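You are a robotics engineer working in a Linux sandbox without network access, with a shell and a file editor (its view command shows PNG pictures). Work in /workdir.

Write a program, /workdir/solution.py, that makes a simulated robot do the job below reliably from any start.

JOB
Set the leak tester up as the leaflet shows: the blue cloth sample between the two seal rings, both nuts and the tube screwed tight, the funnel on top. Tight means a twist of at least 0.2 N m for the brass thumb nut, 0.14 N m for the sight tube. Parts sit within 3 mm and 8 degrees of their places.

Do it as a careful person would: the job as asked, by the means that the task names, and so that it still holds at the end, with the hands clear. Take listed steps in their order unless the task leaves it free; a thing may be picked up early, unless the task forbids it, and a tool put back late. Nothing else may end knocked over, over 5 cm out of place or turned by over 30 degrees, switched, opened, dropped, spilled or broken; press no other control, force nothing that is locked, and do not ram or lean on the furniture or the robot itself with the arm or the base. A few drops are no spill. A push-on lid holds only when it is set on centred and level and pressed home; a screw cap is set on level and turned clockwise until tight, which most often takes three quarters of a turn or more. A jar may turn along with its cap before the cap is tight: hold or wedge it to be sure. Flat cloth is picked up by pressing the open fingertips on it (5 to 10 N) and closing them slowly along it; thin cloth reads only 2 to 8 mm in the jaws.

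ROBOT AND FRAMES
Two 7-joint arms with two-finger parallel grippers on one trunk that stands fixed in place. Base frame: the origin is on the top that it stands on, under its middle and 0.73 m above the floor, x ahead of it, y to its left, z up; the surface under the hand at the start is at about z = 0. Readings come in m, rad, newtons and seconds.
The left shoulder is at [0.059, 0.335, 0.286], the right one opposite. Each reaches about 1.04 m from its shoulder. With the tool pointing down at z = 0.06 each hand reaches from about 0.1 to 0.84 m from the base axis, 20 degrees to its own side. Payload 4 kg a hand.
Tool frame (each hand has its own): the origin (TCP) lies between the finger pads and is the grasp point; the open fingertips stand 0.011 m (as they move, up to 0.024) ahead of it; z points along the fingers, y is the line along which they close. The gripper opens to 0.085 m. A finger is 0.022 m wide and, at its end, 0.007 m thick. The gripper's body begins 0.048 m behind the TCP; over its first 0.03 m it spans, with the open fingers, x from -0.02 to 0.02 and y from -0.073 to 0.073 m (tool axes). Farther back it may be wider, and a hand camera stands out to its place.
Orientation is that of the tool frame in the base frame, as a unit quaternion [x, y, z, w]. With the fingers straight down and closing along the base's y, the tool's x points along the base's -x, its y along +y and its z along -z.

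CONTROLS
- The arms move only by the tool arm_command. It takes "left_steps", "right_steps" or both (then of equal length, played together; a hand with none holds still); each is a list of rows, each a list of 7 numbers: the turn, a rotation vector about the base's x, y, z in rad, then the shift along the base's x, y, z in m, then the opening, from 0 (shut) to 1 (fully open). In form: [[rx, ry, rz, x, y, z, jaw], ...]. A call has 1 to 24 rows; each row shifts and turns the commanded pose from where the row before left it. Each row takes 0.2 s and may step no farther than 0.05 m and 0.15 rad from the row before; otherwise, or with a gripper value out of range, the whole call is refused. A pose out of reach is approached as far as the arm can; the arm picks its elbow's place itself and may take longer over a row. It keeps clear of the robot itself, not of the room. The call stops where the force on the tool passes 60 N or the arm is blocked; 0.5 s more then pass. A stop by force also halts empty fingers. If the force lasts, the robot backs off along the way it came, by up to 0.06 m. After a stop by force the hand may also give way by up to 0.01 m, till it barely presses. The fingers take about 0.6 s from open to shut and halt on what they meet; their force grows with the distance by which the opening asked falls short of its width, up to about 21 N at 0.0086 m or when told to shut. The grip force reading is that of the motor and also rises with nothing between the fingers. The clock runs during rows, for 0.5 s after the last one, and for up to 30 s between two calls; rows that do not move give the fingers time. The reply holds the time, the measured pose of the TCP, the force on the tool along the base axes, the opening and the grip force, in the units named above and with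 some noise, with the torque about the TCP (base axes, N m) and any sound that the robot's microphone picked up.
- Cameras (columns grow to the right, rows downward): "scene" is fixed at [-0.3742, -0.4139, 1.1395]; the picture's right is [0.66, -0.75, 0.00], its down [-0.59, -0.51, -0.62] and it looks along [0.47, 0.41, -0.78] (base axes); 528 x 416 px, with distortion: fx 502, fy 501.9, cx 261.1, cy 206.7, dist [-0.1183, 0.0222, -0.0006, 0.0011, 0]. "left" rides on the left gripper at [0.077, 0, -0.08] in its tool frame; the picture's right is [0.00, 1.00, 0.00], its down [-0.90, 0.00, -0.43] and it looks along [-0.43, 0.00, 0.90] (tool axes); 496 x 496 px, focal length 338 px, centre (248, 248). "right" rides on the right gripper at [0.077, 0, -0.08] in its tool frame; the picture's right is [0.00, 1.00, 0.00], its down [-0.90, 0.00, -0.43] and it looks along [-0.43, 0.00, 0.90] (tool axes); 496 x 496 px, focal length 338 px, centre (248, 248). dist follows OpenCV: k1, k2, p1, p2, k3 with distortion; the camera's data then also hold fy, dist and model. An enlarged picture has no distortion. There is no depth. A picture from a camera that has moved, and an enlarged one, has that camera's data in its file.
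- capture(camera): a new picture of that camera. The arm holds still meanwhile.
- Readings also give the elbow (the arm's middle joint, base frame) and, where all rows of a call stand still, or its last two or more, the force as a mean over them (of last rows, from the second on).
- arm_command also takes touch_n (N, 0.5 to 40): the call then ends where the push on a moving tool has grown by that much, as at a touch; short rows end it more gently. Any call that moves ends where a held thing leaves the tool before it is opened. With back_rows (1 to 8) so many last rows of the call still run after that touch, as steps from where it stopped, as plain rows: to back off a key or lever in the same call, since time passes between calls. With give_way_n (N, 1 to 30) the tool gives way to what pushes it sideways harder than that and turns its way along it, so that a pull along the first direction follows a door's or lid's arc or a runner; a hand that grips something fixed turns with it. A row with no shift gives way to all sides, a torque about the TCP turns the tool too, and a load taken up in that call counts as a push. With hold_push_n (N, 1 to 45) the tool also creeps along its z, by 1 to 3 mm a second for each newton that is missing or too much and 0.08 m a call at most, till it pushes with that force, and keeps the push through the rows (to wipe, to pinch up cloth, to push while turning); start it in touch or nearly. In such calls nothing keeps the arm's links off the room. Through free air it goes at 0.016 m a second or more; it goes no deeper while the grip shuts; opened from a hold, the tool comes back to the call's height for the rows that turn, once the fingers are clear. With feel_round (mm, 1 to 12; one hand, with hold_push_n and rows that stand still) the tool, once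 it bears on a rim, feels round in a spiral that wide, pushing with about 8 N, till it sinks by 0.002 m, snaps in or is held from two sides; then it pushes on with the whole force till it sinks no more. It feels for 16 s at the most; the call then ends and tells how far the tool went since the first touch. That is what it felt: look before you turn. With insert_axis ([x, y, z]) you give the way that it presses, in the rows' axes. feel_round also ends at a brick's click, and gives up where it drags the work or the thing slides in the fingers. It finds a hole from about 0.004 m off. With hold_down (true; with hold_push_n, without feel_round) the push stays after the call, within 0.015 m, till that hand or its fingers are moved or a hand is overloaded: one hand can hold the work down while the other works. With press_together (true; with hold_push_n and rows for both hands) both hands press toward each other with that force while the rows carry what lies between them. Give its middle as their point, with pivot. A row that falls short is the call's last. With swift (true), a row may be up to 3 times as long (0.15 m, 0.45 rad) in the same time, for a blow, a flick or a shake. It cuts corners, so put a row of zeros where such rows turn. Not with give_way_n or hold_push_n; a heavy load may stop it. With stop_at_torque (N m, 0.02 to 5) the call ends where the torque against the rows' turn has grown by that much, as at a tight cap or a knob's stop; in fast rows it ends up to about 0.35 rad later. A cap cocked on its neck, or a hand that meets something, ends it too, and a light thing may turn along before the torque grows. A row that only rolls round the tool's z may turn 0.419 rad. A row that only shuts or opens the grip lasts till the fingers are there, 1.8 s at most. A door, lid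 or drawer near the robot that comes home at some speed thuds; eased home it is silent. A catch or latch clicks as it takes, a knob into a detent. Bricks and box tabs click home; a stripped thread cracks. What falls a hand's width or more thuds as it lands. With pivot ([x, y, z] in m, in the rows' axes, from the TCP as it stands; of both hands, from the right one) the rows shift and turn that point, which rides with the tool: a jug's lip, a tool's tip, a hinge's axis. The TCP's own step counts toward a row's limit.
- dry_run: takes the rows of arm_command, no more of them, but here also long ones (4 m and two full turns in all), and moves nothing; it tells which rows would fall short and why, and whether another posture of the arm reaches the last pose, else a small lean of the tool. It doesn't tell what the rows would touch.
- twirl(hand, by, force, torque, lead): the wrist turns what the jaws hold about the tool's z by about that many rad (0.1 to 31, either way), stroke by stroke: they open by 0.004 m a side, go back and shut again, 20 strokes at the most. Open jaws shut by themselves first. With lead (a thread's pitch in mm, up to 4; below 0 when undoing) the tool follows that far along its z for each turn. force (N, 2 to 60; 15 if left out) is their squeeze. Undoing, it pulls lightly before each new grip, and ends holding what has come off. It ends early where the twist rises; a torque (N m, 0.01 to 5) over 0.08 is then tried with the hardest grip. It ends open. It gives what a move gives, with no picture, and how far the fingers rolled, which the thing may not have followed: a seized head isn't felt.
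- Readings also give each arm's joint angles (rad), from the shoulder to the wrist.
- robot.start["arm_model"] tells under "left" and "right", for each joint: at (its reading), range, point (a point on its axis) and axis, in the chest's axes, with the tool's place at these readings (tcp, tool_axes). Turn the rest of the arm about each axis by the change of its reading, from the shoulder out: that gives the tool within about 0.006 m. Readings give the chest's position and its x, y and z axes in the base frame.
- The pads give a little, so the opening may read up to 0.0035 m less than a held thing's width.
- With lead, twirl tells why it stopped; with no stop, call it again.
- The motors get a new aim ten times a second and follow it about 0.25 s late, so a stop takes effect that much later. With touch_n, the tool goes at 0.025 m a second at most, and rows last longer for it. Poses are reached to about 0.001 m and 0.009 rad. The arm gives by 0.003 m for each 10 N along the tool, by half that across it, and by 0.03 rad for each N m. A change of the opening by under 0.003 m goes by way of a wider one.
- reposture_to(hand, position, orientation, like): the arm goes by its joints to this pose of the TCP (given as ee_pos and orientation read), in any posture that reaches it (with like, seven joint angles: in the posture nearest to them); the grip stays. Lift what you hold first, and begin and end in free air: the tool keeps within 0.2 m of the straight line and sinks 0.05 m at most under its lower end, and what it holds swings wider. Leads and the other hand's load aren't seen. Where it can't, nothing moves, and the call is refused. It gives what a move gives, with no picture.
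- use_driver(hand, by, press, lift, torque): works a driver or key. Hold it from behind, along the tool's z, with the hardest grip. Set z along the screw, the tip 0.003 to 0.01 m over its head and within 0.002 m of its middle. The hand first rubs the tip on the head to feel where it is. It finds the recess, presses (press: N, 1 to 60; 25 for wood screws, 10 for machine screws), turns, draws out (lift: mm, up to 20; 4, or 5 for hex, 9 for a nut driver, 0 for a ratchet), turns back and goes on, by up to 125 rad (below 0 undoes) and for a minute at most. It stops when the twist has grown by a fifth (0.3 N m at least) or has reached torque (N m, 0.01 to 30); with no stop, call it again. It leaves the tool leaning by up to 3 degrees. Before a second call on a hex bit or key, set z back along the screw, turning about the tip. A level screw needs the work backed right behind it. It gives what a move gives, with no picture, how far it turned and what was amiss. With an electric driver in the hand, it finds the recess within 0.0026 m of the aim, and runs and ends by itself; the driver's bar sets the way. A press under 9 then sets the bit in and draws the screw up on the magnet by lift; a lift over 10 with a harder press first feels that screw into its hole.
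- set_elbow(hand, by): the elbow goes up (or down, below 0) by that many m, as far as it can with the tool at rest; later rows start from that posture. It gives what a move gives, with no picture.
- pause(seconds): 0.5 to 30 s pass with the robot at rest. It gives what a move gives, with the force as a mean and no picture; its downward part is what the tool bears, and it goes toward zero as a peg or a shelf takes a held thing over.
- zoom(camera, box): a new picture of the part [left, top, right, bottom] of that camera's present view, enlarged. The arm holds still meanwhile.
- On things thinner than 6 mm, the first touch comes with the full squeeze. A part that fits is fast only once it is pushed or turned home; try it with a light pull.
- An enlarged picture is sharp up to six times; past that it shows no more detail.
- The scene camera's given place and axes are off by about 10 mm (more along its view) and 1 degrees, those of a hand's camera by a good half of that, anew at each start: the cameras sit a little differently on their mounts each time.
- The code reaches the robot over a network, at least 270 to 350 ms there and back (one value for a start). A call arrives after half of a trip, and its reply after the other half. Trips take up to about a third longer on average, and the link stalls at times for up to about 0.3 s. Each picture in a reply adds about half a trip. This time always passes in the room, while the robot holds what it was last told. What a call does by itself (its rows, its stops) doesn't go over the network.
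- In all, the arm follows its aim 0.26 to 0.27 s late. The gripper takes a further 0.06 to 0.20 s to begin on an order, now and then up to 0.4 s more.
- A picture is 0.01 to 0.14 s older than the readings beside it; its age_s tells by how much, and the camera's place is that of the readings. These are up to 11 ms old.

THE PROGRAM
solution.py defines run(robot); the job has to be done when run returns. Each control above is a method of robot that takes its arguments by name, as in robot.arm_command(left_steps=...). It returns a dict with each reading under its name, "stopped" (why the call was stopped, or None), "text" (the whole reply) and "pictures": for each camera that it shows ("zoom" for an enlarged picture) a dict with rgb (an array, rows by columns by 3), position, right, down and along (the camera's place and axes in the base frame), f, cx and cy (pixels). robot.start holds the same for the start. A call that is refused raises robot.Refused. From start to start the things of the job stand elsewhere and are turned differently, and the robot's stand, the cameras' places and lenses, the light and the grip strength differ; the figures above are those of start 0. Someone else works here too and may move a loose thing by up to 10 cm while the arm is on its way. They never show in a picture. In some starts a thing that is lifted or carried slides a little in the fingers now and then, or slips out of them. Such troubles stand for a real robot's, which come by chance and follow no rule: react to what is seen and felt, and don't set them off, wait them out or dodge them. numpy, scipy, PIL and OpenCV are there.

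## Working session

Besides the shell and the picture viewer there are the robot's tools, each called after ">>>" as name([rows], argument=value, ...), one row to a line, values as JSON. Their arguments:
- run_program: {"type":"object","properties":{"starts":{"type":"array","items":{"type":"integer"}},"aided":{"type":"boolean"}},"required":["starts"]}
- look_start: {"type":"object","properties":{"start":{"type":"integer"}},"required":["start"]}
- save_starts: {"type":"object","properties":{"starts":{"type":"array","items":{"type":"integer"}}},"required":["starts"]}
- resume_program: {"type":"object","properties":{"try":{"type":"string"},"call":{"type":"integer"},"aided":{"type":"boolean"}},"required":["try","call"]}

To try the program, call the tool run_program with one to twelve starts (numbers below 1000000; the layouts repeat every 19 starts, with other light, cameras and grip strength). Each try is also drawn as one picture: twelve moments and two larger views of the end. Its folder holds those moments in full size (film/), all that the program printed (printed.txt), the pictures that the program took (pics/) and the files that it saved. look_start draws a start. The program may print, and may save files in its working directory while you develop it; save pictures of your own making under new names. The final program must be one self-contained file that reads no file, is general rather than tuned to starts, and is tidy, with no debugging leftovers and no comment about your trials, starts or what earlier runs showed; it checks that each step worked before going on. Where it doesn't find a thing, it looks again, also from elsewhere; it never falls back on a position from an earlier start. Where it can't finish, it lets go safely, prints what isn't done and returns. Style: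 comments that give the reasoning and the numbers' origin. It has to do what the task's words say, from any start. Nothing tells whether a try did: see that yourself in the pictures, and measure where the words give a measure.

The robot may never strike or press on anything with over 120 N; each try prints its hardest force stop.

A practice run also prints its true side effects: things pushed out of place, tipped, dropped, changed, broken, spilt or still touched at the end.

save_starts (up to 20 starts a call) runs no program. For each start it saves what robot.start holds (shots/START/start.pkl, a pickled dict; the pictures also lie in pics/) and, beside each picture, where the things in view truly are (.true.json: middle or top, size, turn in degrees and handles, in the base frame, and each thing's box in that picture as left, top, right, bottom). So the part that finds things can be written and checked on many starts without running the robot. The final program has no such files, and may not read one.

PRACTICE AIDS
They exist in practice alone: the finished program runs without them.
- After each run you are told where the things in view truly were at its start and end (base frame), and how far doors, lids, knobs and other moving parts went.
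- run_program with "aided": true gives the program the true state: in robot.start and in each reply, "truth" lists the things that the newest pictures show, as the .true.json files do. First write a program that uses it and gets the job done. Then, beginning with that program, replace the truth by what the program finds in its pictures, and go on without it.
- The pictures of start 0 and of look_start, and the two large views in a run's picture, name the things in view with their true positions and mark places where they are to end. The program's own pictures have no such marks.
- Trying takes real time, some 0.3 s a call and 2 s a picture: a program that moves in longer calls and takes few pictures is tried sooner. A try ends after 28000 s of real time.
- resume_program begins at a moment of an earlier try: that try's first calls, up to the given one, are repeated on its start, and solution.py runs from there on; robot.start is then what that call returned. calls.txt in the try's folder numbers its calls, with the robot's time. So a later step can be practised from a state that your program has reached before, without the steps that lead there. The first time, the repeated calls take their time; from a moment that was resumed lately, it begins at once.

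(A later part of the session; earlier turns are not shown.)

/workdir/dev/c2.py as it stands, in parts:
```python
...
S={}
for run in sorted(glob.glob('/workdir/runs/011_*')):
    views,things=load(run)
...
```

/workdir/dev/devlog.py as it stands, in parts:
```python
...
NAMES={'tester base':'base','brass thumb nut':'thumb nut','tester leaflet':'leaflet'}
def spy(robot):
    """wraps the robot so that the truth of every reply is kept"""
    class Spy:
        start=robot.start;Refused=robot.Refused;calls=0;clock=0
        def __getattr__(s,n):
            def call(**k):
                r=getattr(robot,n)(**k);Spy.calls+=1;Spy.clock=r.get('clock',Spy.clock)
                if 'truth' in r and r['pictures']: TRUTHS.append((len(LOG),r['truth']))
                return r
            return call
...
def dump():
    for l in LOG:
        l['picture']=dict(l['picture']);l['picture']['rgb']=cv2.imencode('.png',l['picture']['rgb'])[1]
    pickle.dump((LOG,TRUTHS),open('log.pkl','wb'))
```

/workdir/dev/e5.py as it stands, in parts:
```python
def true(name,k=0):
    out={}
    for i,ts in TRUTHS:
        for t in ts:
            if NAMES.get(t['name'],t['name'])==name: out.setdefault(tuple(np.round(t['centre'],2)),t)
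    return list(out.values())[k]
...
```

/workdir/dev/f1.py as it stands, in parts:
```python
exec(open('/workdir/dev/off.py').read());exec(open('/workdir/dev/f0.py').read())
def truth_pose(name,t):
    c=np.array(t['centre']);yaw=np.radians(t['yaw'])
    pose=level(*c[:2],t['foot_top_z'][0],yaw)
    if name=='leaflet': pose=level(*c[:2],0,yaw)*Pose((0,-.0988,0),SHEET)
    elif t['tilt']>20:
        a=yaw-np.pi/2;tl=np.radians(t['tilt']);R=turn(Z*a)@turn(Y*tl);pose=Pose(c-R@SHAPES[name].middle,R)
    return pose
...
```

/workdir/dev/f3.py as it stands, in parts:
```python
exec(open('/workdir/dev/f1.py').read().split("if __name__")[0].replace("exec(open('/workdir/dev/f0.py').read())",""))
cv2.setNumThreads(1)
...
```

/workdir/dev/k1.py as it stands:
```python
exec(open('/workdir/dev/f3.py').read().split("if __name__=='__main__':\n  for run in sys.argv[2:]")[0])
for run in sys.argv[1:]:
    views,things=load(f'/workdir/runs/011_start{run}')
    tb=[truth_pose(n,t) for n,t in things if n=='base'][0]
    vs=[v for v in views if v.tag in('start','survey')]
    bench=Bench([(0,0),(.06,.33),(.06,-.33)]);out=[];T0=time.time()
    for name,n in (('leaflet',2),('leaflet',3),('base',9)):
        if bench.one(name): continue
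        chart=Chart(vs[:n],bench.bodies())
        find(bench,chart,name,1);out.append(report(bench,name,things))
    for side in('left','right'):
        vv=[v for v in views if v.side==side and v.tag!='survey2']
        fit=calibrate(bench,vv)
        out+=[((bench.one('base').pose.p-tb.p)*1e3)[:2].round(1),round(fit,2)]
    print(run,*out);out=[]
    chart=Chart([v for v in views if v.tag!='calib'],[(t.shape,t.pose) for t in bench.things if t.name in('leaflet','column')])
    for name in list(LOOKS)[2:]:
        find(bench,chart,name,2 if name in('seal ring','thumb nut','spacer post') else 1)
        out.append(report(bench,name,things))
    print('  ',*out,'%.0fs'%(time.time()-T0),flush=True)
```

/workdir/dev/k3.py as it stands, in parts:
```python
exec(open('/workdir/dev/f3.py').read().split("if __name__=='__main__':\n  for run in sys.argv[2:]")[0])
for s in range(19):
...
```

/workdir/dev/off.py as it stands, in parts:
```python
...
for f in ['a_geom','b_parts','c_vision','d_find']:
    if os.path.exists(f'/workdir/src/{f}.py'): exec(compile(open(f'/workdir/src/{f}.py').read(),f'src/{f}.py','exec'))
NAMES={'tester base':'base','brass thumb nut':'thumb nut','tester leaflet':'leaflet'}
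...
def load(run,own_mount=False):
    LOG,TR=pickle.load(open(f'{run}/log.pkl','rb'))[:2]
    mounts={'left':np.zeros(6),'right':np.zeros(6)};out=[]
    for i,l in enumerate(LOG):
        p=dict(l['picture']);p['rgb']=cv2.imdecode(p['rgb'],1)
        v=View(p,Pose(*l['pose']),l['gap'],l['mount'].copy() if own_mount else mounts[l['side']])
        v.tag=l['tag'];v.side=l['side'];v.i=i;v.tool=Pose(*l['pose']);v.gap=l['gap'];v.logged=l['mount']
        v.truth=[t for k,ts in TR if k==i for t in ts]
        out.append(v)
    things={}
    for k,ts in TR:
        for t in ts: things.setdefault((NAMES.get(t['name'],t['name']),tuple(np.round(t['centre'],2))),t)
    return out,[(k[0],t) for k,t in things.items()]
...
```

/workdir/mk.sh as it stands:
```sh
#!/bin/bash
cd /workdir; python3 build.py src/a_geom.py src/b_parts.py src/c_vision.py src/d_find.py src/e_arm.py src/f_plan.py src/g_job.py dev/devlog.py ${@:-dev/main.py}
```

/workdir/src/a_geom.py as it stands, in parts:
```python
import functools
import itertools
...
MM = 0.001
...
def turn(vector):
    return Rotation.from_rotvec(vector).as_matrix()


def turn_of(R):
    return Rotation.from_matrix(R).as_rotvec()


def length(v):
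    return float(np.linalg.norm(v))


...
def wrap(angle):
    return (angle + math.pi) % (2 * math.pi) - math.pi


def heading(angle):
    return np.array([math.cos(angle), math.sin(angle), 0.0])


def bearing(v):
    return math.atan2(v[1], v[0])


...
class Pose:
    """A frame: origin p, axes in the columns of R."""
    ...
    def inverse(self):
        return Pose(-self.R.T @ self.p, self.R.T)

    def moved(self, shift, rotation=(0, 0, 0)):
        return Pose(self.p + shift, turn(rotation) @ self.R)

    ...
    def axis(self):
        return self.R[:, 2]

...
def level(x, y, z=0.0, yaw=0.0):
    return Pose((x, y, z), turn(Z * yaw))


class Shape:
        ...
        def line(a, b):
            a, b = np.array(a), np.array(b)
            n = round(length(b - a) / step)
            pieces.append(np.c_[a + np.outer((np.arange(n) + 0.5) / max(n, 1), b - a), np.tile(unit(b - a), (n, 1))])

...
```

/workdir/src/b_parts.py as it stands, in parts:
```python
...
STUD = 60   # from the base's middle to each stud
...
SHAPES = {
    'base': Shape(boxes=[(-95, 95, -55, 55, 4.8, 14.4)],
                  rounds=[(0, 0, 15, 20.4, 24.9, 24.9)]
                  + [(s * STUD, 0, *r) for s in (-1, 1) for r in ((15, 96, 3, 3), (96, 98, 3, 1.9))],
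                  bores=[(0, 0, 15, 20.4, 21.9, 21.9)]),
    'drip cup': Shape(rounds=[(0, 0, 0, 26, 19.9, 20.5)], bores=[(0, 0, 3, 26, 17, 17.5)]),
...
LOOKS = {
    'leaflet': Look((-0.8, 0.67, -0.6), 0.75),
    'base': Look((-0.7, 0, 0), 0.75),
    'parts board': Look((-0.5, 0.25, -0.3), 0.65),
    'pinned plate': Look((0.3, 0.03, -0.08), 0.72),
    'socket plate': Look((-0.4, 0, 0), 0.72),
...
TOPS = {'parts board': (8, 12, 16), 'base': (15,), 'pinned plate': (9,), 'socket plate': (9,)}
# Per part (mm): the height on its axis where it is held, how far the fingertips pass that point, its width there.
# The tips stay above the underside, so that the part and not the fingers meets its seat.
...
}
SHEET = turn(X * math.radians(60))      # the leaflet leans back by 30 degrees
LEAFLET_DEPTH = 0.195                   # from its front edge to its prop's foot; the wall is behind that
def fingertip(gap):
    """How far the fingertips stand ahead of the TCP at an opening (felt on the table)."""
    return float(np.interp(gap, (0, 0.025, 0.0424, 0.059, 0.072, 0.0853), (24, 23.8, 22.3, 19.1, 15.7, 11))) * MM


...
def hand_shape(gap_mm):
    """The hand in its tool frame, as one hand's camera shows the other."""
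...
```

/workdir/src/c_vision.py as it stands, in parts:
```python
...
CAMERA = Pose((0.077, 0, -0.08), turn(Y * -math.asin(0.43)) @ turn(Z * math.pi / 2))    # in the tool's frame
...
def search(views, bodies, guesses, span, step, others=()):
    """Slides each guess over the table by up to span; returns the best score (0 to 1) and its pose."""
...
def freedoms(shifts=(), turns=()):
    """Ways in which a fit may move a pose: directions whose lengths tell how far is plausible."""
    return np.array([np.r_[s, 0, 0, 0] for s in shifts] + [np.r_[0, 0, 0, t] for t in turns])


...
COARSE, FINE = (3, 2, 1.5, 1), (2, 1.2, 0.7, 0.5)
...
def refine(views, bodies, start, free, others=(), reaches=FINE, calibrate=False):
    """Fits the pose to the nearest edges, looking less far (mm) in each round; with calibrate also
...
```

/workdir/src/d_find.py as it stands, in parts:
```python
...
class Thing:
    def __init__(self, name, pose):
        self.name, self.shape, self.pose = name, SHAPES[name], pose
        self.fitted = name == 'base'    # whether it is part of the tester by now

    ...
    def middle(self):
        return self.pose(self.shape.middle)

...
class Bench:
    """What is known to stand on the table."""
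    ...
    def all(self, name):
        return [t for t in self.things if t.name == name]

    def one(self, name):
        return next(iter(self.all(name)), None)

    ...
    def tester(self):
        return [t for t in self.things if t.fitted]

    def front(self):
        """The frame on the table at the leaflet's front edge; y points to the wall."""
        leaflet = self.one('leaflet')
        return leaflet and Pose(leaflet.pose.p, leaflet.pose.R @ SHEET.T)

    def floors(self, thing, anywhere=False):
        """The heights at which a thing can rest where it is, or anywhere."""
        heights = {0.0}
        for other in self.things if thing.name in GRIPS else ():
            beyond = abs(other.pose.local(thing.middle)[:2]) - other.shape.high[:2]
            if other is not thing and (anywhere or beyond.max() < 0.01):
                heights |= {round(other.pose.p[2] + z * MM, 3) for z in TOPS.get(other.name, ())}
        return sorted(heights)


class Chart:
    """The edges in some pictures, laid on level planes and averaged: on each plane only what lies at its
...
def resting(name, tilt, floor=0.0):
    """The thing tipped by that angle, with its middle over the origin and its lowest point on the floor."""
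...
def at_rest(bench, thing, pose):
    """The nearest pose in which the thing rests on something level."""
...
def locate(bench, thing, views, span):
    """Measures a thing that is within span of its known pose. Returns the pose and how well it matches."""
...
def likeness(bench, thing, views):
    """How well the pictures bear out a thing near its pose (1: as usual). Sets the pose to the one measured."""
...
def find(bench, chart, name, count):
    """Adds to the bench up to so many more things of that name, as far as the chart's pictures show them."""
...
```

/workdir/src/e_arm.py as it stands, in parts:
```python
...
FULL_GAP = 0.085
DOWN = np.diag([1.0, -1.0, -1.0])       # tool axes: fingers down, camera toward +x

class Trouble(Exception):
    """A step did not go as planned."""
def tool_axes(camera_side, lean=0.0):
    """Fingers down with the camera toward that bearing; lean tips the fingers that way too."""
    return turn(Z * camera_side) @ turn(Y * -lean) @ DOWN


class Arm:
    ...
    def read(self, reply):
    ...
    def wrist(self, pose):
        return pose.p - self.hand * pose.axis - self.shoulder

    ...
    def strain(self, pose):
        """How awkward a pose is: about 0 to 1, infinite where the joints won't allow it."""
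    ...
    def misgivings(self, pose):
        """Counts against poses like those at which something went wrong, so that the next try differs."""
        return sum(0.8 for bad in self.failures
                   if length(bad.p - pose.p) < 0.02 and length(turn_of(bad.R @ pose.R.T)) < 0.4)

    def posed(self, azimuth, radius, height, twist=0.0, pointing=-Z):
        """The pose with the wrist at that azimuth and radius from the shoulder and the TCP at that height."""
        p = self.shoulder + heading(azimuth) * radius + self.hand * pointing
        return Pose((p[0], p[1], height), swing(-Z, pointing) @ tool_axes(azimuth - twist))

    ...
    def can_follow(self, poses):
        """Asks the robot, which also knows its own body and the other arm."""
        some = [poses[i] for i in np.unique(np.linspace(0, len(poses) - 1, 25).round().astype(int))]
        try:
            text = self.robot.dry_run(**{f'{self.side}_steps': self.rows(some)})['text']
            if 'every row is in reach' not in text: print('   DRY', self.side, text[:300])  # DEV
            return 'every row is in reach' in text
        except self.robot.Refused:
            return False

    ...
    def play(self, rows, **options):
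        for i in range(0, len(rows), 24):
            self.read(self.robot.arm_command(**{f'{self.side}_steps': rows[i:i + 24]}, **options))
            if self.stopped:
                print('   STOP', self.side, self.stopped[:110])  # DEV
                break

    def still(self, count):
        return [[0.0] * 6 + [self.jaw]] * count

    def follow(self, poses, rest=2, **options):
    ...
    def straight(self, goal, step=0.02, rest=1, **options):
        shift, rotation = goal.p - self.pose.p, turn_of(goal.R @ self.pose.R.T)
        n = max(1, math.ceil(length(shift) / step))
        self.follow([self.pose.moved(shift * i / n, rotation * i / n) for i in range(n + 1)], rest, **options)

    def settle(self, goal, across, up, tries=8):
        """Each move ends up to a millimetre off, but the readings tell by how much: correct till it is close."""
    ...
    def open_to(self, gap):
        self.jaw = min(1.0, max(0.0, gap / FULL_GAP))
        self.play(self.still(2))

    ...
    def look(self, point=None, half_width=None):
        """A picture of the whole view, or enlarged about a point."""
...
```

```bash
cd /workdir
python3 - <<'E'
s=open('src/b_parts.py').read()
a=s.index("# Per part (mm): the height");b=s.index("SHEET = turn(")
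s=s[:a]+'''# Per part (mm): its width between the pads, the heights between which it is that wide, and the height of the
# fingertips. They stay above its underside, so that the part and not the fingers meets its seat.
GRIPS = {
    'drip cup': (40.8, 0, 26, 12), 'spacer post': (18, 0, 40, 22), 'pinned plate': (56, 0, 9, 1.5),
    'socket plate': (56, 0, 9, 1.5), 'seal ring': (44, 0, 5, 0.5), 'sample hoop': (44, 0, 5, 0.5),
    'thumb nut': (26.6, 4, 14, 4.5), 'sight tube': (30, 0, 140, 105), 'funnel': (56, 34, 44, 33),
}
'''+s[b:]
open('src/b_parts.py','w').write(s)
s=open('src/d_find.py').read()
s=s.replace('''        heights = {0.0}
        for other''','''        if thing.fitted:
            return [thing.pose.p[2]]
        heights = {0.0}
        for other''').replace("self.fitted = name == 'base'    # whether it is part of the tester by now","self.fitted = False     # whether it is on the tester by now")
s=s.replace("return [t for t in self.things if t.fitted]","return [t for t in self.things if t.fitted or t.name == 'base']")
open('src/d_find.py','w').write(s)
s=open('src/e_arm.py').read()
s=s.replace("if length(bad.p - pose.p) < 0.02 and","if length((bad.p - pose.p)[:2]) < 0.02 and")
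s=s.replace('''            if self.stopped:
                print('   STOP', self.side, self.stopped[:110])  # DEV
                break
''','''            if self.stopped: dev('STOP', self.stopped[:100])  # DEV
            if self.jaw == 0 and (self.gap < EMPTY or 'left the tool' in (self.stopped or '')):
                raise Trouble('the fingers are empty')
            if self.stopped:
                break
''').replace("DOWN = np.diag","EMPTY = 0.008       # no part is as thin as this between the pads\nDOWN = np.diag")
s=s.replace("print('   DRY', self.side, text[:300])","dev('DRY', self.side, text[:200])")
open('src/e_arm.py','w').write(s)
E
cat > src/f_plan.py <<'E'


# ---------------------------------------------------------------- planning

PLAY = 16 * MM          # the jaws open this much wider than the part to take it ...
RELEASE = 8 * MM        # ... and this much to let it go
RISE = 0.055            # the hand comes straight down from this height, and leaves so
PAD = 11 * MM           # half a finger's width
NO_WAY = math.inf, None


def width(name):
    return GRIPS[name][0] * MM


def tilt_of(tool):
    return math.acos(np.clip(-tool.axis[2], -1, 1))


def grip_on(name, lean=0.0, rests=()):
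    """The tool's pose in the part's frame: it closes along the part's y and leans about that line.

    It is drawn up till the fingertips clear the floor when the part rests in each of those poses.
    None if that leaves under 3 mm of the part between the pads.
    """
    size, low, high, tips = np.array(GRIPS[name]) * MM
    R, end = tool_axes(0.0, lean), fingertip(size)
    grip = Pose(Z * (tips + PAD) + R[:, 2] * (PAD - end), R)
    if not rests:
        return grip
    corners = [(x, y * gap / 2, fingertip(gap)) for x in (-PAD, PAD) for y in (-1, 1) for gap in (size, size + PLAY + 0.014)]
    for pose in rests:
        floor = min(pose(SHAPES[name].skin)[:, 2].min(), pose.p[2])
        grip = grip.moved(pose.R[2] * max(0, floor + 0.4 * MM - (pose * grip)(corners)[:, 2].min()))
    x, _, z = grip.local(np.outer(np.arange(low, high, MM), Z)).T
    return grip if ((abs(x) < PAD - MM) & (z < end) & (z > end - 0.035)).sum() >= 3 else None


def spins(name, pose):
    """The poses in which the part looks the same; for a round one, beginning with its y level."""
    if 'plate' in name:
        return [pose, pose * level(0, 0, 0, math.pi)]
    return [pose * level(0, 0, 0, bearing(pose.R[2]) + i * math.pi / 12) for i in range(24)]


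def cheapest(options, further):
    """The best of the options (cost, way) once further(way), which is slow to work out, is added."""
    best = NO_WAY
    for cost, way in sorted(options, key=lambda option: option[0]):
        if cost >= best[0]:
            break
        best = min(best, (cost + further(way), way), key=lambda option: option[0])
    return best


class Space:
    """The free space of the bench, with some things left out."""

    def __init__(self, bench, *without):
        self.points = np.vstack([pose(shape.skin) for shape, pose in bench.bodies(*without)])
        self.tree = cKDTree(self.points[:, :2])
        self.front = bench.front()

    def clearance(self, tool, gap, load=None, from_above=False):
        """Between the hand, with a load (shape, pose in the tool's frame), and the things or the wall.

        To a hand that comes from above, only what reaches higher than its fingertips matters.
        """
        hand = hand_shape(round(gap / MM))
        corners = tool(hand.corners)
        clear = LEAFLET_DEPTH - self.front.local(corners)[:, 1].max() - 0.01 if self.front else 1.0
        points = self.points[self.points[:, 2] > corners[:, 2].min() - 0.3 * MM] if from_above else self.points
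        for shape, pose in [(hand, tool)] + ([(load[0].crate, tool * load[1])] if load else []):
            local = pose.local(points)
            near = ((local > shape.low - 0.03) & (local < shape.high + 0.03)).all(1)
            clear = min(clear, shape.distance(local[near]))
        return clear

    def tightness(self, tool, gap):
        """What speaks against bringing the open hand down to this pose; infinite if it would touch."""
        if tool(hand_shape(round(gap / MM)).corners[:40])[:, 2].min() < 0.012:     # camera and body, on a leaning hand
            return math.inf
        clear = min(self.clearance(tool.moved(Z * h), gap, from_above=True) for h in (0, RISE / 2, RISE))
        return math.inf if clear < 1.5 * MM else 3 * max(0, 1 - clear / (12 * MM)) ** 2


def effort(arm, tool):
    """What speaks against this pose for the arm."""
    return max(arm.strain(tool), arm.strain(tool.moved(Z * RISE))) + arm.misgivings(tool) + tilt_of(tool) ** 2


class Planner:
    """Chooses how to bring a part to its seat.

    Parts go onto the tester with the fingers straight down. A part that no arm can both take and seat
    like that (it lies on its side, or too near one shoulder or too far from the other) is first stood
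    on a free spot of the table. One that is upside down is laid on its side before that.
    """

    def __init__(self, bench, arms, thing, seat):
        self.bench, self.arms, self.thing, self.name = bench, arms, thing, thing.name
        self.space = Space(bench, thing)
        grip = grip_on(self.name)
        self.seatings = {arm: cheapest([(effort(arm, pose * grip), pose) for pose in spins(self.name, seat)],
                                       lambda pose: self.space.tightness(pose * grip, width(self.name) + RELEASE))
                         for arm in arms}
        self.takers = [arm for arm in arms if self.seatings[arm][1]]

    def taking(self, arm, lean, *rests):
        """The easiest way to grip the part with that lean: (cost, (the part's pose, grip))."""
        options = []
        for pose in spins(self.name, self.thing.pose):
            tool = pose * grip_on(self.name, lean)
            if abs(tool.R[2, 1]) < 0.3 and tilt_of(tool) < 1.2 and (grip := grip_on(self.name, lean, (pose, *rests))):
                options.append((effort(arm, pose * grip) + 2 * abs(tool.R[2, 1]), (pose, grip)))
        return cheapest(options, lambda way: self.space.tightness(way[0] * way[1], width(self.name) + PLAY))

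    @functools.cached_property
    def spots(self):
        """Free places where an arm that can seat the part can take it. Between the things there is table."""
        grid = np.array([(x, y, 0) for x in np.arange(0.1, 0.6, 0.025) for y in np.arange(-0.3, 0.5, 0.025)])
        table = cv2.convexHull(self.space.points[:, :2].astype(np.float32))
        base, grip, spots = self.bench.one('base').pose.p, grip_on(self.name), []
        for p, room in zip(grid, self.space.tree.query(grid[:, :2])[0] - self.thing.shape.high[1]):
            if room > 0.025 and cv2.pointPolygonTest(table, p[:2], True) > 0.03:
                cost = min(effort(arm, level(*p, bearing(p - arm.shoulder)) * grip) for arm in self.takers or self.arms)
                spots.append((cost + 20 * max(0, 0.06 - room) + length(p - base) + length(p - self.thing.pose.p), p))
        return sorted(spots, key=lambda spot: spot[0])[:40]

    def standing(self, arm, grip, rest):
        """The best free place to leave the part in that pose of rest: (cost, the part's pose)."""
        def tightness(end):
            gap, load = width(self.name) + PLAY, (self.thing.shape, grip.inverse())
            return self.space.tightness(end * grip, gap) if self.space.clearance(end * grip, gap, load) > 0.015 else math.inf

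        ends = [(cost, level(*p, i * math.pi / 6) * rest) for cost, p in self.spots for i in range(12)]
        return cheapest([(cost + effort(arm, end * grip), end) for cost, end in ends], tightness)

    def best(self):
        """(cost, (arm, the part's pose, grip, pose of rest on a free spot or None to seat it at once))."""
        options = []
        for arm in self.takers:
            cost, way = self.taking(arm, 0.0)
            if way:
                options.append((cost + self.seatings[arm][0] + 0.3 * arm.parked, (arm, *way, None)))
        direct = cheapest(options, lambda way: 0)
        if direct[0] < 3 or not self.takers:
            return direct
        rests = [resting(self.name, 0)]
        if self.thing.pose.axis[2] < -0.5:
            rests = spins(self.name, resting(self.name, math.radians(LOOKS[self.name].tilts[1])))[::12]
        options = []
        for arm, lean, rest in itertools.product(self.arms, np.arange(-15, 16) * 0.2, rests):
            tilt = tilt_of(rest * grip_on(self.name, lean))
            cost, way = self.taking(arm, lean, rest) if tilt < 1.2 else NO_WAY
            if way:
                options.append((2 + cost + tilt ** 2, (arm, *way, rest)))
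        relay = cheapest(options, lambda way: self.standing(way[0], way[2], way[3])[0] - tilt_of(way[3] * way[2]) ** 2)
        return min(direct, relay, key=lambda option: option[0])
E
cat > src/g_job.py <<'E'


# ---------------------------------------------------------------- the job

class Step(typing.NamedTuple):
    """A step of the leaflet; lengths in mm, heights above the table."""
    name: str
    x: float            # along the base
    seat: float         # the part's underside when it is home
    entry: float        # the top of what guides it there
    guide: str
    start: float = 0    # for a screwed part: its underside where the thread takes
    pitch: float = 0
    twist: float = 0    # to tighten it with (N m): half again what the job asks for


STEPS = [
    Step('drip cup', 0, 15, 21, 'base'),
    Step('spacer post', -STUD, 15, 98, 'base'),
    Step('spacer post', STUD, 15, 98, 'base'),
    Step('pinned plate', 0, 55, 98, 'base'),
    Step('seal ring', 0, 64, 77.5, 'pinned plate'),
    Step('sample hoop', 0, 69, 77.5, 'pinned plate'),
    Step('seal ring', 0, 74, 77.5, 'pinned plate'),
    Step('socket plate', 0, 79, 98, 'base'),
    Step('thumb nut', -STUD, 88, 98, 'base', 93.6, 1, 0.3),
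    Step('thumb nut', STUD, 88, 98, 'base', 93.6, 1, 0.3),
    Step('sight tube', 0, 88, 100, 'socket plate', 98, 2, 0.21),
    Step('funnel', 0, 212, 228, 'sight tube'),
]
WANTED = collections.Counter(['leaflet', 'base', 'parts board', *(step.name for step in STEPS)])
# Where the hands look for things: arm, azimuth from its shoulder (outward positive), the wrist's radius, lean.
LOOKOUTS = [(1, -0.8, 0.26, 0.25), (1, -0.1, 0.26, 0.25), (0, -0.7, 0.26, 0.25), (0, 0.0, 0.26, 0.25), (0, 0.7, 0.26, 0.25),
            (0, 1.2, 0.27, 0.0), (0, 0.3, 0.42, 0.25), (0, -0.3, 0.42, 0.25), (0, -1.2, 0.27, 0.0),
            (1, -1.2, 0.27, 0.0), (1, -0.5, 0.42, 0.25), (1, 0.5, 0.27, 0.1)]


class Job:
    def __init__(self, robot):
        self.robot = robot
        self.arms = [Arm(robot, 'left'), Arm(robot, 'right')]
        self.bench = Bench([(0, 0), *(arm.shoulder for arm in self.arms)])
        self.arm = self.arms[0]     # the one at work
        self.part = None            # the thing it works on
        self.in_hand = None         # that thing's pose in the tool's frame, while it is held
        self.done = {}              # step: its part on the tester
        self.loose = set()          # steps whose part is on but not yet tight

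    # -- getting about

    def held(self):
        return [self.part] if self.in_hand else []

    def clearance(self, poses):
        space, gap = Space(self.bench, *self.held()), max(self.arm.gap, self.arm.jaw * FULL_GAP)
        return (space.clearance(pose, gap, self.in_hand and (self.part.shape, self.in_hand)) for pose in poses)

    def travel(self, goal):
        """Takes the lowest route that is clear, so that a part that slips out has not far to fall."""
        arm, asked = self.arm, 0
        ends = list(zip((arm.pose, goal), self.clearance((arm.pose, goal))))
        for height, pull_in in itertools.product(min(arm.pose.p[2], goal.p[2]) + np.arange(12) * 0.03, (0, 0.08)):
            route = arm.route(arm.pose, goal, height, pull_in)
            margins = [min(0.018, *(clear - 3 * MM + 0.1 * length(pose.p - end.p) for end, clear in ends)) for pose in route]
            if asked < 6 and all(clear > margin for clear, margin in zip(self.clearance(route), margins)):
                asked += 1
                if arm.can_follow(route):
                    arm.follow(route)
                    if not arm.stopped and length(arm.pose.p - goal.p) < 0.01:
                        return True
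                    arm.failures.append(goal)
                    raise Trouble(f'the {arm.side} hand was held up on its way: {arm.stopped}')
        return False

    def travel_near(self, poses, margin=0.02):
        """Goes to the first of these poses that is possible."""
        poses = [pose for pose in poses if self.arm.strain(pose) < math.inf]
        return any(clear > margin and self.travel(pose) for pose, clear in zip(poses, self.clearance(poses)))

    def go(self, goal):
        if not self.travel(goal):
            self.arm.failures.append(goal)
            raise Trouble(f'the {self.arm.side} hand finds no way to {goal.p.round(2)}')

    def rise(self, height=RISE):
        self.arm.straight(self.arm.pose.moved(Z * height), step=0.012)

    def park(self, arm):
        """Moves the arm to its own side, as far round as the wall allows."""
        if not arm.parked:
            self.arm = arm
            self.travel_near([arm.posed(a * arm.outward, 0.28, 0.3, arm.outward) for a in np.arange(1.0, -0.5, -0.2)], 0.03)
            arm.parked = True

    def use(self, arm):
        self.park(self.arms[arm is self.arms[0]])
        self.arm, arm.parked = arm, False

    # -- looking for things

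    def look_at(self, point, distance, twist, aside=0.0, half_width=None):
        """A picture of the point from high up (the tube may stand anywhere), near that twist if the arm can."""
        options = []
        for more, lean in itertools.product(np.arange(-3, 4) * 0.4, (0.0, 0.25, -0.25, 0.5)):
            tool = Pose(R=tool_axes(bearing(point - self.arm.shoulder) - twist - more, lean))
            tool = tool.moved(point - (tool * CAMERA)((aside, -0.1 * distance, distance)))
            options.append((abs(more) + abs(lean) + self.arm.strain(tool), tool))
        if self.travel_near([tool for _, tool in sorted(options, key=lambda option: option[0]) if tool.p[2] > 0.19]):
            return [self.arm.look(point if half_width else None, half_width)]
        return []

    def look_round(self, lookouts, offset=0.0):
        views = []
        for index, azimuth, radius, lean in lookouts:
            self.use(self.arms[index])
            azimuth = (azimuth - offset) * self.arm.outward
            pointing = heading(azimuth) * math.sin(lean) - Z * math.cos(lean)
            if self.travel_near([self.arm.posed(azimuth, radius, 0.31, 0.0, pointing)]):
                views.append(self.arm.look())
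        return views

    def recognise(self, views, names=tuple(LOOKS)):
        """Looks in the pictures for what is missing of these; returns whether all is there now."""
        chart = Chart(views, [(t.shape, t.pose) for t in self.bench.things if t.name in ('leaflet', 'column')])
        for name in names:
            if len(self.bench.all(name)) < WANTED[name]:
                find(self.bench, chart, name, WANTED[name] - len(self.bench.all(name)))
                dev('find', name, [(t.middle.round(3), round(t.pose.axis[2], 2), round(t.dev[0], 2)) for t in self.bench.all(name) if not t.fitted])  # DEV
        return all(len(self.bench.all(name)) == WANTED[name] for name in names)

    def survey(self):
        """Finds the leaflet first, since it tells where the wall is, then the base, then all the rest."""
        TAG[0] = 'start'  # DEV
        views = [arm.view(self.robot.start['pictures'][arm.side]) for arm in self.arms]
        TAG[0] = 'survey'  # DEV
        for self.arm in self.arms:
            if not self.recognise(views, ['leaflet']):
                for azimuth in (bearing(self.arm.wrist(self.arm.pose)), -0.7 * self.arm.outward):
                    if self.travel_near([self.arm.posed(azimuth, 0.27, 0.33)]):
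                        views.append(self.arm.look())
        views += self.look_round(LOOKOUTS[:5])
        if not self.recognise(views, ['leaflet', 'base']):
            views += self.look_round(LOOKOUTS, 0.3)
            self.recognise(views, ['leaflet', 'base'])
        if not self.bench.one('base'):
            raise Trouble('the base is nowhere to be seen')
        TAG[0] = 'calib'  # DEV
        for arm in self.arms:
            self.calibrate(arm, [view for view in views if view.mount is arm.mount])
        for leaflet in self.bench.all('leaflet'):
            likeness(self.bench, leaflet, views)
        TAG[0] = 'survey2'  # DEV
        self.recognise(views + self.look_round(LOOKOUTS[:4:-1]))

    def calibrate(self, arm, views):
        """The cameras sit some 5 mm off their given places. The base, seen from all round, tells how."""
        self.use(arm)
        for more in (0.0, 0.4):
            for twist, distance, aside in ((-1.6, 0.3, 0.06), (-0.5, 0.36, -0.09), (0.5, 0.3, 0.08), (1.6, 0.3, -0.05)):
                views += self.look_at(self.bench.one('base').pose(Z * 0.03), distance, twist + more, aside, 0.125)
            fit = calibrate(self.bench, views)
            dev('calib', arm.side, len(views), (arm.mount * 1e3).round(1), round(fit, 2))  # DEV
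            if fit > 0.7:
                return
            arm.mount[:] = 0
        raise Trouble(f'the {arm.side} camera does not show the base as it should')

    def close_views(self, point):
        return [view for twist in (-0.9, 0.9) for view in self.look_at(point * (1, 1, 0) + Z * 0.02, 0.36, twist)]

    def seek(self, step):
        """Looks for the step's part: where it was last, then all round, then all round from other places."""
        TAG[0] = 'seek'  # DEV
        views = self.close_views(self.part.middle) if self.part else []
        self.part = None
        for offset in (None, 0.0, 0.3):
            if offset is not None:
                views += self.look_round(LOOKOUTS, offset)
            if self.fell_into_place(step, views):
                return
            self.recognise(views, [step.name])
            if any(not t.fitted for t in self.bench.all(step.name)):
                return
        raise Lost(f'the {step.name} is nowhere to be seen')

    def fell_into_place(self, step, views):
        thing = Thing(step.name, self.seat(step).moved(Z * max(0, step.start - step.seat) * MM))
        thing.fitted, expected = True, thing.pose
        if likeness(self.bench, thing, views) < 0.8 or not near(thing.pose, expected):
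            return False
        self.bench.things.append(thing)
        self.done[step] = thing
        return True

    # -- handling

    def beside(self, hover):
        """Poses near this one that give a second angle of view."""
        shifts = [hover.R @ shift * (1, 1, 0) + Z * 0.02 for shift in (Y * 0.07, Y * -0.07, X * 0.06, X * -0.06)]
        shifts[:2] = sorted(shifts[:2], key=lambda shift: length(hover.p + shift - self.arm.pose.p))
        return [hover.moved(shift) for shift in (*shifts, Z * 0.08)]

    def reach(self, grip):
        """Measures the part from close by and brings the open fingers round it."""
        arm, thing = self.arm, self.part
        arm.jaw = min(1.0, (width(thing.name) + PLAY) / FULL_GAP)
        hover, half_width = (thing.pose * grip).moved(Z * RISE), thing.shape.size / 2 + 0.012
        views = [arm.look(thing.middle, half_width)] if self.travel_near(self.beside(hover), 0.015) else []
        self.go(hover)
        views.append(arm.look(thing.middle, half_width))
        pose, match = locate(self.bench, thing, views, 0.012)
        dev('found', ((pose.p - thing.pose.p) * 1e3).round(1), 'z %.1f' % (pose.p[2] * 1e3), pose.axis.round(2), round(match, 2))  # DEV
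        if match < 0.4:
            raise Trouble(f'the {thing.name} is not where it was')
        thing.pose = pose
        grasp = pose * grip
        arm.settle(grasp.moved(Z * RISE), 1.5 * MM, 5 * MM)
        arm.straight(grasp.moved(Z * 2 * MM), touch_n=5)
        if arm.stopped:
            arm.failures.append(grasp)
            raise Trouble(f'the fingers met something on their way to the {thing.name}')
        arm.settle(grasp, 0.4 * MM, 0.5 * MM)

    def pick(self, grip):
        arm, thing = self.arm, self.part
        self.reach(grip)
        seen = arm.pose.inverse() * thing.pose
        arm.open_to(0)
        dev('gap %.1f' % (arm.gap * 1e3), ((seen.p - grip.inverse().p) * 1e3).round(1), arm.force)  # DEV
        if not -5 * MM < arm.gap - width(thing.name) < 2 * MM:
            raise Trouble(f'the fingers closed to {arm.gap / MM:.0f} mm and not on the {thing.name}')
        # Closing brings the part to the middle between the pads and squares it with them.
        self.in_hand = grip.inverse().moved((seen.p - grip.inverse().p) * (1, 0, 1))
        self.rise()

    def carried(self):
        return self.arm.pose * self.in_hand

    def check_hold(self, view):
        """Measures how the part sits in the fingers: it may have slid down or swung about the closing line."""
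        body, start, (x, y, z) = [(self.part.shape, Pose())], self.carried(), self.arm.pose.R.T
        tips = Pose(self.arm.pose(Z * (fingertip(self.arm.gap) - 4 * MM)))

        def judged(pose):
            return search([view], body, [pose], 0, 1)[0], pose

        match, pose = judged(refine([view], body, start, freedoms([x * MM, y * 0.3 * MM, z * 0.3 * MM], [y * 0.01]))[0])
        guesses = [tips.moved(Z * -down, y * angle) * tips.inverse() * start
                   for down in np.arange(0, 0.013, 0.001) for angle in np.arange(-5, 6) * 0.06]
        free = freedoms([x * 2 * MM, y * 0.3 * MM, z * 2 * MM], [y * 0.05])
        slid = judged(refine([view], body, search([view], body, guesses, 0, 1)[1], free)[0])
        dev('hold', (start.local(pose.p) * 1e3).round(1), turn_of(start.R.T @ pose.R)[1].round(2), round(match, 2), 'slid', (start.local(slid[1].p) * 1e3).round(1), turn_of(start.R.T @ slid[1].R)[1].round(2), round(slid[0], 2))  # DEV
        if slid[0] > match + 0.08:
            match, pose = slid
        self.in_hand = self.arm.pose.inverse() * pose

    def check_tester(self, views, span=0.006):
        """Measures where the tester stands now; returns whether the pictures show it there."""
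        base, parts = self.bench.one('base').pose, self.bench.tester()
        bodies = [(t.shape, base.inverse() * t.pose) for t in parts]
        others = self.bench.bodies(*parts, *self.held()) + [(t.shape, self.carried()) for t in self.held()]
        _, pose = search(views, bodies, [base * level(0, 0, 0, a * span) for a in (0, -5, 5)], span, span / 10, others)
        pose, fit = refine(views, bodies, pose, freedoms([X * 0.01, Y * 0.01], [Z * 0.02]), others)
        dev('tester', ((pose.p - base.p) * 1e3)[:2].round(1), '%.3f' % wrap(pose.yaw - base.yaw), round(fit, 2))  # DEV
        if fit > 0.5:
            self.move_tester(pose)
        return fit > 0.5

    def move_tester(self, pose):
        change = pose * self.bench.one('base').pose.inverse()
        for part in self.bench.tester():
            part.pose = change * part.pose

    def find_tester(self):
        """Looks for the tester afresh, in case it has been moved."""
        TAG[0] = 'seek tester'  # DEV
        base = self.bench.one('base').pose
        views = self.close_views(base.p)
        rest = Bench([])
        rest.things = self.bench.others(*self.bench.tester(), *self.held())
        find(rest, Chart(views, []), 'base', 1)
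        for found in rest.all('base'):
            self.move_tester(min(found.pose, found.pose * level(0, 0, 0, math.pi), key=lambda p: abs(wrap(p.yaw - base.yaw))))
        self.check_tester(views)

    def seat(self, step):
        guide, base = self.bench.one(step.guide), self.bench.one('base').pose
        centre = guide.pose((0, 0, guide.shape.high[2]))
        return level(*centre[:2], step.seat * MM, base.yaw) * level(step.x * MM, 0)

    def press_down(self, floor, push=4):
        """Lets the hand creep down, which holds its line better than rows do, till the part is borne.

        Returns how far above that floor it then is. The creep is 1.6 mm a row.
        """
        arm = self.arm
        for _ in range(5):
            before = self.carried().p[2]
            arm.play(arm.still(int(np.clip(4 + (before - floor) / (1.6 * MM), 4, 24))), hold_push_n=push, insert_axis=[0, 0, -1])
            now = self.carried().p[2]
            if arm.stopped or arm.force[2] > push / 2 or before - now < 0.5 * MM or now < floor - 4 * MM:
                break
        dev('press %.1f' % (now * 1e3), arm.force)  # DEV
        return now - floor

    def let_go(self, play):
        self.part.pose, self.in_hand = self.carried(), None
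        self.arm.open_to(width(self.part.name) + play)

    def stand_down(self, planner, rest):
        """Leaves the part on a free spot of the table."""
        arm, thing = self.arm, self.part
        _, end = planner.standing(arm, self.in_hand.inverse(), rest)
        if not end:
            raise Trouble(f'there is no free spot for the {thing.name}')
        self.go(end.moved(Z * 0.04) * self.in_hand.inverse())
        self.check_hold(arm.look(self.carried()(thing.shape.middle), thing.shape.size / 2 + 0.005))
        above = end.moved(Z * 8 * MM) * self.in_hand.inverse()
        arm.straight(above, touch_n=5)
        if not arm.stopped:
            arm.settle(above, 2 * MM, 3 * MM)
        self.press_down(end.p[2], 3)
        self.let_go(PLAY)
        thing.pose = at_rest(self.bench, thing, thing.pose)
        self.rise()

    def fit(self, planner, step):
        """Puts the part in the hand onto the tester."""
        arm, thing, end = self.arm, self.part, planner.seatings[self.arm][1]
        spin = self.seat(step).inverse() * end
        high, low = max(step.entry, 98) + 20, step.start or step.seat

        def tool_for(z):
            return standing(self.seat(step) * spin, z * MM) * self.in_hand.inverse()

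        # A plate or the funnel hides its seat from right above.
        views = []
        if thing.shape.size > 0.08 and step.name != 'sight tube' and self.travel_near(self.beside(tool_for(high)), 0.015):
            views.append(arm.look(self.seat(step).p, 0.11))
            there = self.check_tester(views)
        self.go(tool_for(high))
        view = arm.look(self.seat(step).p + Z * 0.02 if not views else self.carried()(thing.shape.middle), 0.09)
        self.check_hold(view)
        if not (there if views else self.check_tester([view])):
            self.find_tester()
            self.go(tool_for(high))
        arm.settle(tool_for(high), 1.5 * MM, 5 * MM)
        arm.straight(tool_for(step.entry + 5), step=0.012)
        arm.settle(tool_for(step.entry + 5), 0.35 * MM, 1.5 * MM)
        short = self.press_down(low * MM)
        if short > 2 * MM:
            arm.play(arm.still(2), hold_push_n=8, feel_round=3)
            short = self.press_down(low * MM)
        if abs(short) > 2.5 * MM:
            arm.failures.append(arm.pose)
            raise Trouble(f'the {step.name} stops {short / MM:.0f} mm above its place')
        if step.twist:
            thing.pose, self.in_hand = self.carried(), None
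            self.screw(step)
        else:
            self.let_go(RELEASE)
        thing.pose, thing.fitted = self.seat(step) * spin, True
        self.rise(max(RISE, (high - step.seat) * MM))
        self.check_seat(step)

    def check_seat(self, step):
        thing = self.part
        view = self.arm.look(thing.middle, thing.shape.size / 2 + 0.01)
        free = freedoms([X * 2 * MM, Y * 2 * MM], [X * 0.003, Y * 0.003, Z * 0.02])
        pose, fit = refine([view], [(thing.shape, Pose())], thing.pose, free, self.bench.bodies(thing), COARSE + FINE)
        dev('seated', ((pose.p - thing.pose.p) * 1e3)[:2].round(1), round(fit, 2))  # DEV
        if fit < 0.45 or not near(pose, thing.pose):
            raise Trouble(f'the {step.name} does not sit as it should')
        thing.pose = pose
        self.done[step] = thing

    # -- threads

    def twirl(self, step, angle):
        """Turns the part on by that angle at most; returns how far it went and whether it is tight."""
        arm, rolled = self.arm, 0.0
        while rolled < angle - 0.3:
            reply = self.robot.twirl(hand=arm.side, by=min(angle - rolled, 31), torque=step.twist, lead=step.pitch)
            arm.read(reply)
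            arm.jaw = min(1.0, arm.gap / FULL_GAP + 0.01)
            rolled += max(reply['fingers rolled'], 0.5)
            dev('twirl %.1f' % ((arm.pose * grip_on(step.name).inverse()).p[2] * 1e3), (arm.stopped or '')[:60], reply['fingers rolled'], reply['strokes'], 'gap %.0f' % (arm.gap * 1e3), [k for k in reply if not k.startswith(('left', 'right', 'chest')) and k not in ('stopped', 'text', 'pictures', 'clock', 'strokes', 'fingers rolled', 'truth')])  # DEV
            if arm.stopped and 'torque' in arm.stopped:
                return rolled, True
            if arm.stopped:
                raise Trouble(f'turning the {step.name}: {arm.stopped}')
        return rolled, False

    def screw(self, step):
        """Runs the part in the fingers down its thread.

        The socket plate rocks on the rings, so the first nut stops half a turn short till the second is on.
        """
        angle = (step.start - step.seat) / step.pitch * 2 * math.pi
        first = step.name == 'thumb nut' and not any(done.name == step.name for done in self.done)
        rolled, tight = self.twirl(step, angle - math.pi if first else 2 * angle)
        self.arm.open_to(width(step.name) + PLAY)
        if not (first or tight):
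            raise Trouble(f'the {step.name} turns without getting tight')

    def tighten(self, step):
        self.part = self.done[step]
        planner = Planner(self.bench, self.arms, self.part, self.part.pose)
        arm = min(planner.takers, key=lambda arm: planner.seatings[arm][0] + 0.3 * arm.parked)
        self.use(arm)
        self.part.pose = planner.seatings[arm][1]
        self.reach(grip_on(step.name))
        rolled, tight = self.twirl(step, 40)
        self.arm.open_to(width(step.name) + PLAY)
        self.rise()

    # -- a step

    def attempt(self, step, regrip):
        rest = None
        if not self.in_hand:
            if all(t.fitted for t in self.bench.all(step.name)) or self.part and self.part not in self.bench.things:
                self.seek(step)
                if step in self.done:
                    return
            plans = [(*Planner(self.bench, self.arms, t, self.seat(step)).best(), t) for t in self.bench.all(step.name) if not t.fitted]
            cost, plan, self.part = min(plans, key=lambda plan: plan[0])
            if not plan:
                raise Trouble(f'no hand can take the {step.name} where it lies')
            arm, self.part.pose, grip, rest = plan
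            dev('\n%d' % self.robot.clock, step.name, arm.side, 'relay' if rest else '', 'cost %.1f lean %.1f' % (cost, turn_of(grip.R @ DOWN)[1]))  # DEV
            self.use(arm)
            TAG[0] = 'pick ' + step.name  # DEV
            self.pick(grip)
            self.rest = rest
        TAG[0] = 'place ' + step.name  # DEV
        self.part.pose = self.carried()
        planner = Planner(self.bench, self.arms, self.part, self.seat(step))
        if self.rest or regrip or self.arm not in planner.takers:
            self.stand_down(planner, self.rest or resting(step.name, 0))
        else:
            self.fit(planner, step)

    def recover(self):
        """Gets the hand clear. A part that it doesn't hold may be anywhere now."""
        arm = self.arm
        if self.in_hand and arm.gap < EMPTY:
            self.part.pose, self.in_hand = self.carried(), None
        if not self.in_hand:
            arm.open_to(arm.gap + RELEASE)
            if self.part in self.bench.things:
                self.bench.things.remove(self.part)
        self.rise(max(0.02, 0.17 - arm.pose.p[2]))

    def do(self, step):
        failures = 0
        for _ in range(12):
            try:
                self.attempt(step, failures % 3 == 2)
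            except Trouble as trouble:
                print(f'{step.name}: {trouble}')
                failures += 1
                try:
                    self.recover()
                except Trouble:
                    self.recover()
            if step in self.done:
                return
        raise Lost(f'the {step.name} could not be fitted')

    def run(self):
        self.survey()
        for i, step in enumerate(STEPS):
            self.do(step)
            if i == 9:
                TAG[0] = 'tighten'  # DEV
                self.tighten(STEPS[8])
                self.tighten(STEPS[9])
        TAG[0] = 'end'  # DEV
        self.check_tester(self.close_views(self.bench.one('base').pose.p))
        for arm in self.arms:
            self.park(arm)


class Lost(Exception):
    pass


def near(pose, place):
    """Within what the job allows: 3 mm and 8 degrees."""
    return length(pose.p - place.p) < 3 * MM and pose.axis @ place.axis > math.cos(math.radians(8))
E
sed -i 's/^import functools/import collections\nimport functools/' src/a_geom.py
cat >> dev/devlog.py <<'E'
def dev(*a): print(*a, end=' | ')
E
cat > dev/main.py <<'E'
def run(robot):
    robot=spy(robot)
    np.set_printoptions(suppress=True,linewidth=200,legacy='1.25')
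    job=Job(robot)
    try: job.run()
    except BaseException: print(traceback.format_exc()[-700:])
    print('\nclock',robot.clock,'done',len(job.done)); print('\n'*1500)
    dump()
E
sed -i 's/class Spy:/class Spy:/; s/Spy.clock=r.get/Spy.clock=r.get/' dev/devlog.py
cat > dev/p1.py <<'E'
# planner on all layouts, from the truths
exec(open('/workdir/dev/f1.py').read().split("if __name__")[0].replace("exec(open('/workdir/dev/f0.py').read())",""))
for f in('e_arm','f_plan','g_job'): exec(compile(open(f'/workdir/src/{f}.py').read(),f,'exec'))
def layout(s):
    th={}
    for run in glob.glob('/workdir/runs/011_*')+glob.glob('/workdir/runs/012_*')+glob.glob('/workdir/runs/006_*'):
        if int(run.split('start')[1])%19==s:
            for k,ts in pickle.load(open(run+'/log.pkl','rb'))[1]:
                if k<22:
                    for t in ts: th.setdefault((NAMES.get(t['name'],t['name']),len([1 for (n,i),u in th.items() if n==NAMES.get(t['name'],t['name']) and i==0 and length(np.subtract(u['centre'],t['centre']))>.01])),t)
    for c in('scene','left','right'):
        for t in json.load(open(f'/workdir/shots/{s}/pics/000_{c}.true.json'))['things']:
            th.setdefault((NAMES.get(t['name'],t['name']),len([1 for (n,i),u in th.items() if n==NAMES.get(t['name'],t['name']) and i==0 and length(np.subtract(u['centre'],t['centre']))>.01])),t)
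    out=[]
    for (n,i),t in th.items():
        if i>=WANTED[n]: continue
        p=truth_pose(n,t)
        if n=='funnel' and t['tilt']>20:
            a={4:-29,13:-30,15:-60}[s]*np.pi/180;R=turn(Z*a)@turn(Y*np.radians(t['tilt']));p=Pose(t['centre']-R@SHAPES[n].middle,R)
        out.append(Thing(n,p))
    return out
class R:
    def __init__(s,i): s.start=pickle.load(open(f'/workdir/shots/{i}/start.pkl','rb'))
def simulate(job,step,thing=None):
    o=''
    for k in range(4):
        loose=[t for t in job.bench.all(step.name) if not t.fitted]
        if not loose: return '?'
        cost,plan,t,pl=min(((*(pl:=Planner(job.bench,job.arms,t,job.seat(step))).best(),t,pl) for t in loose),key=lambda p:p[0])
        if not plan: return o+'NONE'
        arm,pose,grip,rest=plan
        o+='%s%.1f'%(arm.side[0],cost)
        for a in job.arms: a.parked=a is not arm
        if not rest: t.pose,t.fitted=pl.seatings[arm][1],True; return o
        o+='/%.1f>'%turn_of(grip.R@DOWN)[1]
        t.pose=pl.standing(arm,grip,rest)[1]
    return o+'LOOP'
if __name__=='__main__':
  for s in map(int,sys.argv[1:]):
    job=Job(R(s));job.bench.things+=layout(s);t0=time.time();out=[]
    for step in STEPS:
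        r=simulate(job,step)
        if r in '?' or 'NONE' in r:
            t=Thing(step.name,job.seat(step));t.fitted=True;job.bench.things=[t]+job.bench.things
        out.append(r)
    print(s,*out,'%.0fs'%(time.time()-t0),flush=True)
E
export OMP_NUM_THREADS=1 OPENBLAS_NUM_THREADS=1; (python3 dev/p1.py 0 1 2 3 4 5 6 7 8 9 > v/o1 & python3 dev/p1.py 10 11 12 13 14 15 16 17 18 >v/o2; wait) 2>&1; cat v/o1 v/o2 | cut -c1-190
```

```text
0 r0.0 r0.0 r0.0 l3.3/0.6>r0.6 r0.3 l0.6 l0.3 l0.2 l0.0 l0.0 l0.0 l0.0 4s
1 r0.1 r0.1 r0.5 r0.4 l1.2 l0.7 l2.0 l0.4 l0.0 r0.3 r0.0 l0.5 2s
2 l0.4 l0.3 r3.2/0.2>r0.1 r2.6/-0.2>r0.1 l0.8 l0.3 NONE l0.3 l0.1 l0.1 l0.0 l0.0 15s
3 r0.0 r0.1 r0.1 l3.2/0.4>r0.6 l0.6 l0.3 l2.3 l0.1 l0.1 l0.1 l0.0 l0.0 4s
4 r0.0 r0.2 l0.4 l3.2/0.6>r0.6 r0.4 r0.4 r0.3 l0.5 l0.0 l0.1 l0.0 r3.6/-0.6>l0.3 7s
5 r0.0 r0.1 r0.3 l1.2 l0.3 l0.3 l0.3 l0.1 r0.3 l0.4 r4.0/-1.0>r0.0 l0.3 4s
6 r2.6/-0.2>r0.1 r0.1 r0.2 l3.3/0.4>r0.9 r0.3 l2.6/0.0>r0.6 l2.7/0.0>r0.6 l3.4/0.4>r0.6 r0.0 l0.3 r4.6/-1.0>r0.0 l0.3 11s
7 l0.0 l0.1 l2.3/0.0>r0.4 l0.4 l0.3 l0.3 l0.3 l0.2 l0.0 l0.1 NONE l0.0 6s
8 r0.0 r0.1 l3.7/0.8>r0.3 r0.3 l0.7 l0.2 l0.3 l0.3 l0.1 l0.3 l0.0 l0.0 17s
9 ? r0.1 r0.1 r2.6/-0.2>r0.3 r0.3 r0.5 l0.7 l0.3 l0.0 l0.3 NONE l0.0 4s
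10 r0.0 r0.1 l0.4 l3.0/0.4>r0.4 r0.3 r0.5 l0.6 l0.3 l0.1 l0.1 r4.9/-1.0>r0.0 l0.3 5s
11 l3.0/0.4>r0.3 r1.4 r2.6/0.4>r0.1 r1.3 l0.7 l0.6 l0.4 l0.2 r0.3 r0.4 r0.0 l0.3 18s
12 r0.0 r0.0 r0.1 l2.9/0.4>r0.7 r0.5 r0.6 l2.4/0.0>r0.6 l2.8/0.0>r0.7 r0.0 l2.3/0.0>r0.3 r0.0 r0.0 9s
13 r0.1 r0.1 r0.3 NONE r0.4 l0.6 l0.3 l0.2 l0.0 l3.2/0.4>l0.0 l0.0 r4.4/-0.8>r0.0 12s
14 r0.0 l0.3 l3.4/0.4>r0.4 r0.4 r0.7 r0.4 r1.6 l0.7 l0.0 l0.0 l0.0 r0.3 12s
15 l0.2 l0.1 l3.1/0.6>r0.4 l3.0/0.2>l0.1 l0.4 l0.3 l0.3 l0.3 l0.0 l0.3 l0.0 r4.2/-0.6>r0.0 11s
16 l0.1 l0.1 r0.4 r2.9/-0.4>r0.3 r0.4 r0.3 r0.3 l0.6 l0.0 r0.4 r0.0 r0.0 4s
17 l0.0 l0.1 r0.4 l0.6 l0.4 l0.5 l0.7 l0.1 l0.0 l0.0 l0.2 r0.4 3s
18 r0.0 l0.4 l0.4 r1.1 l0.8 l0.3 l0.9 l0.2 l0.1 l0.1 l0.0 l0.0 4s
```

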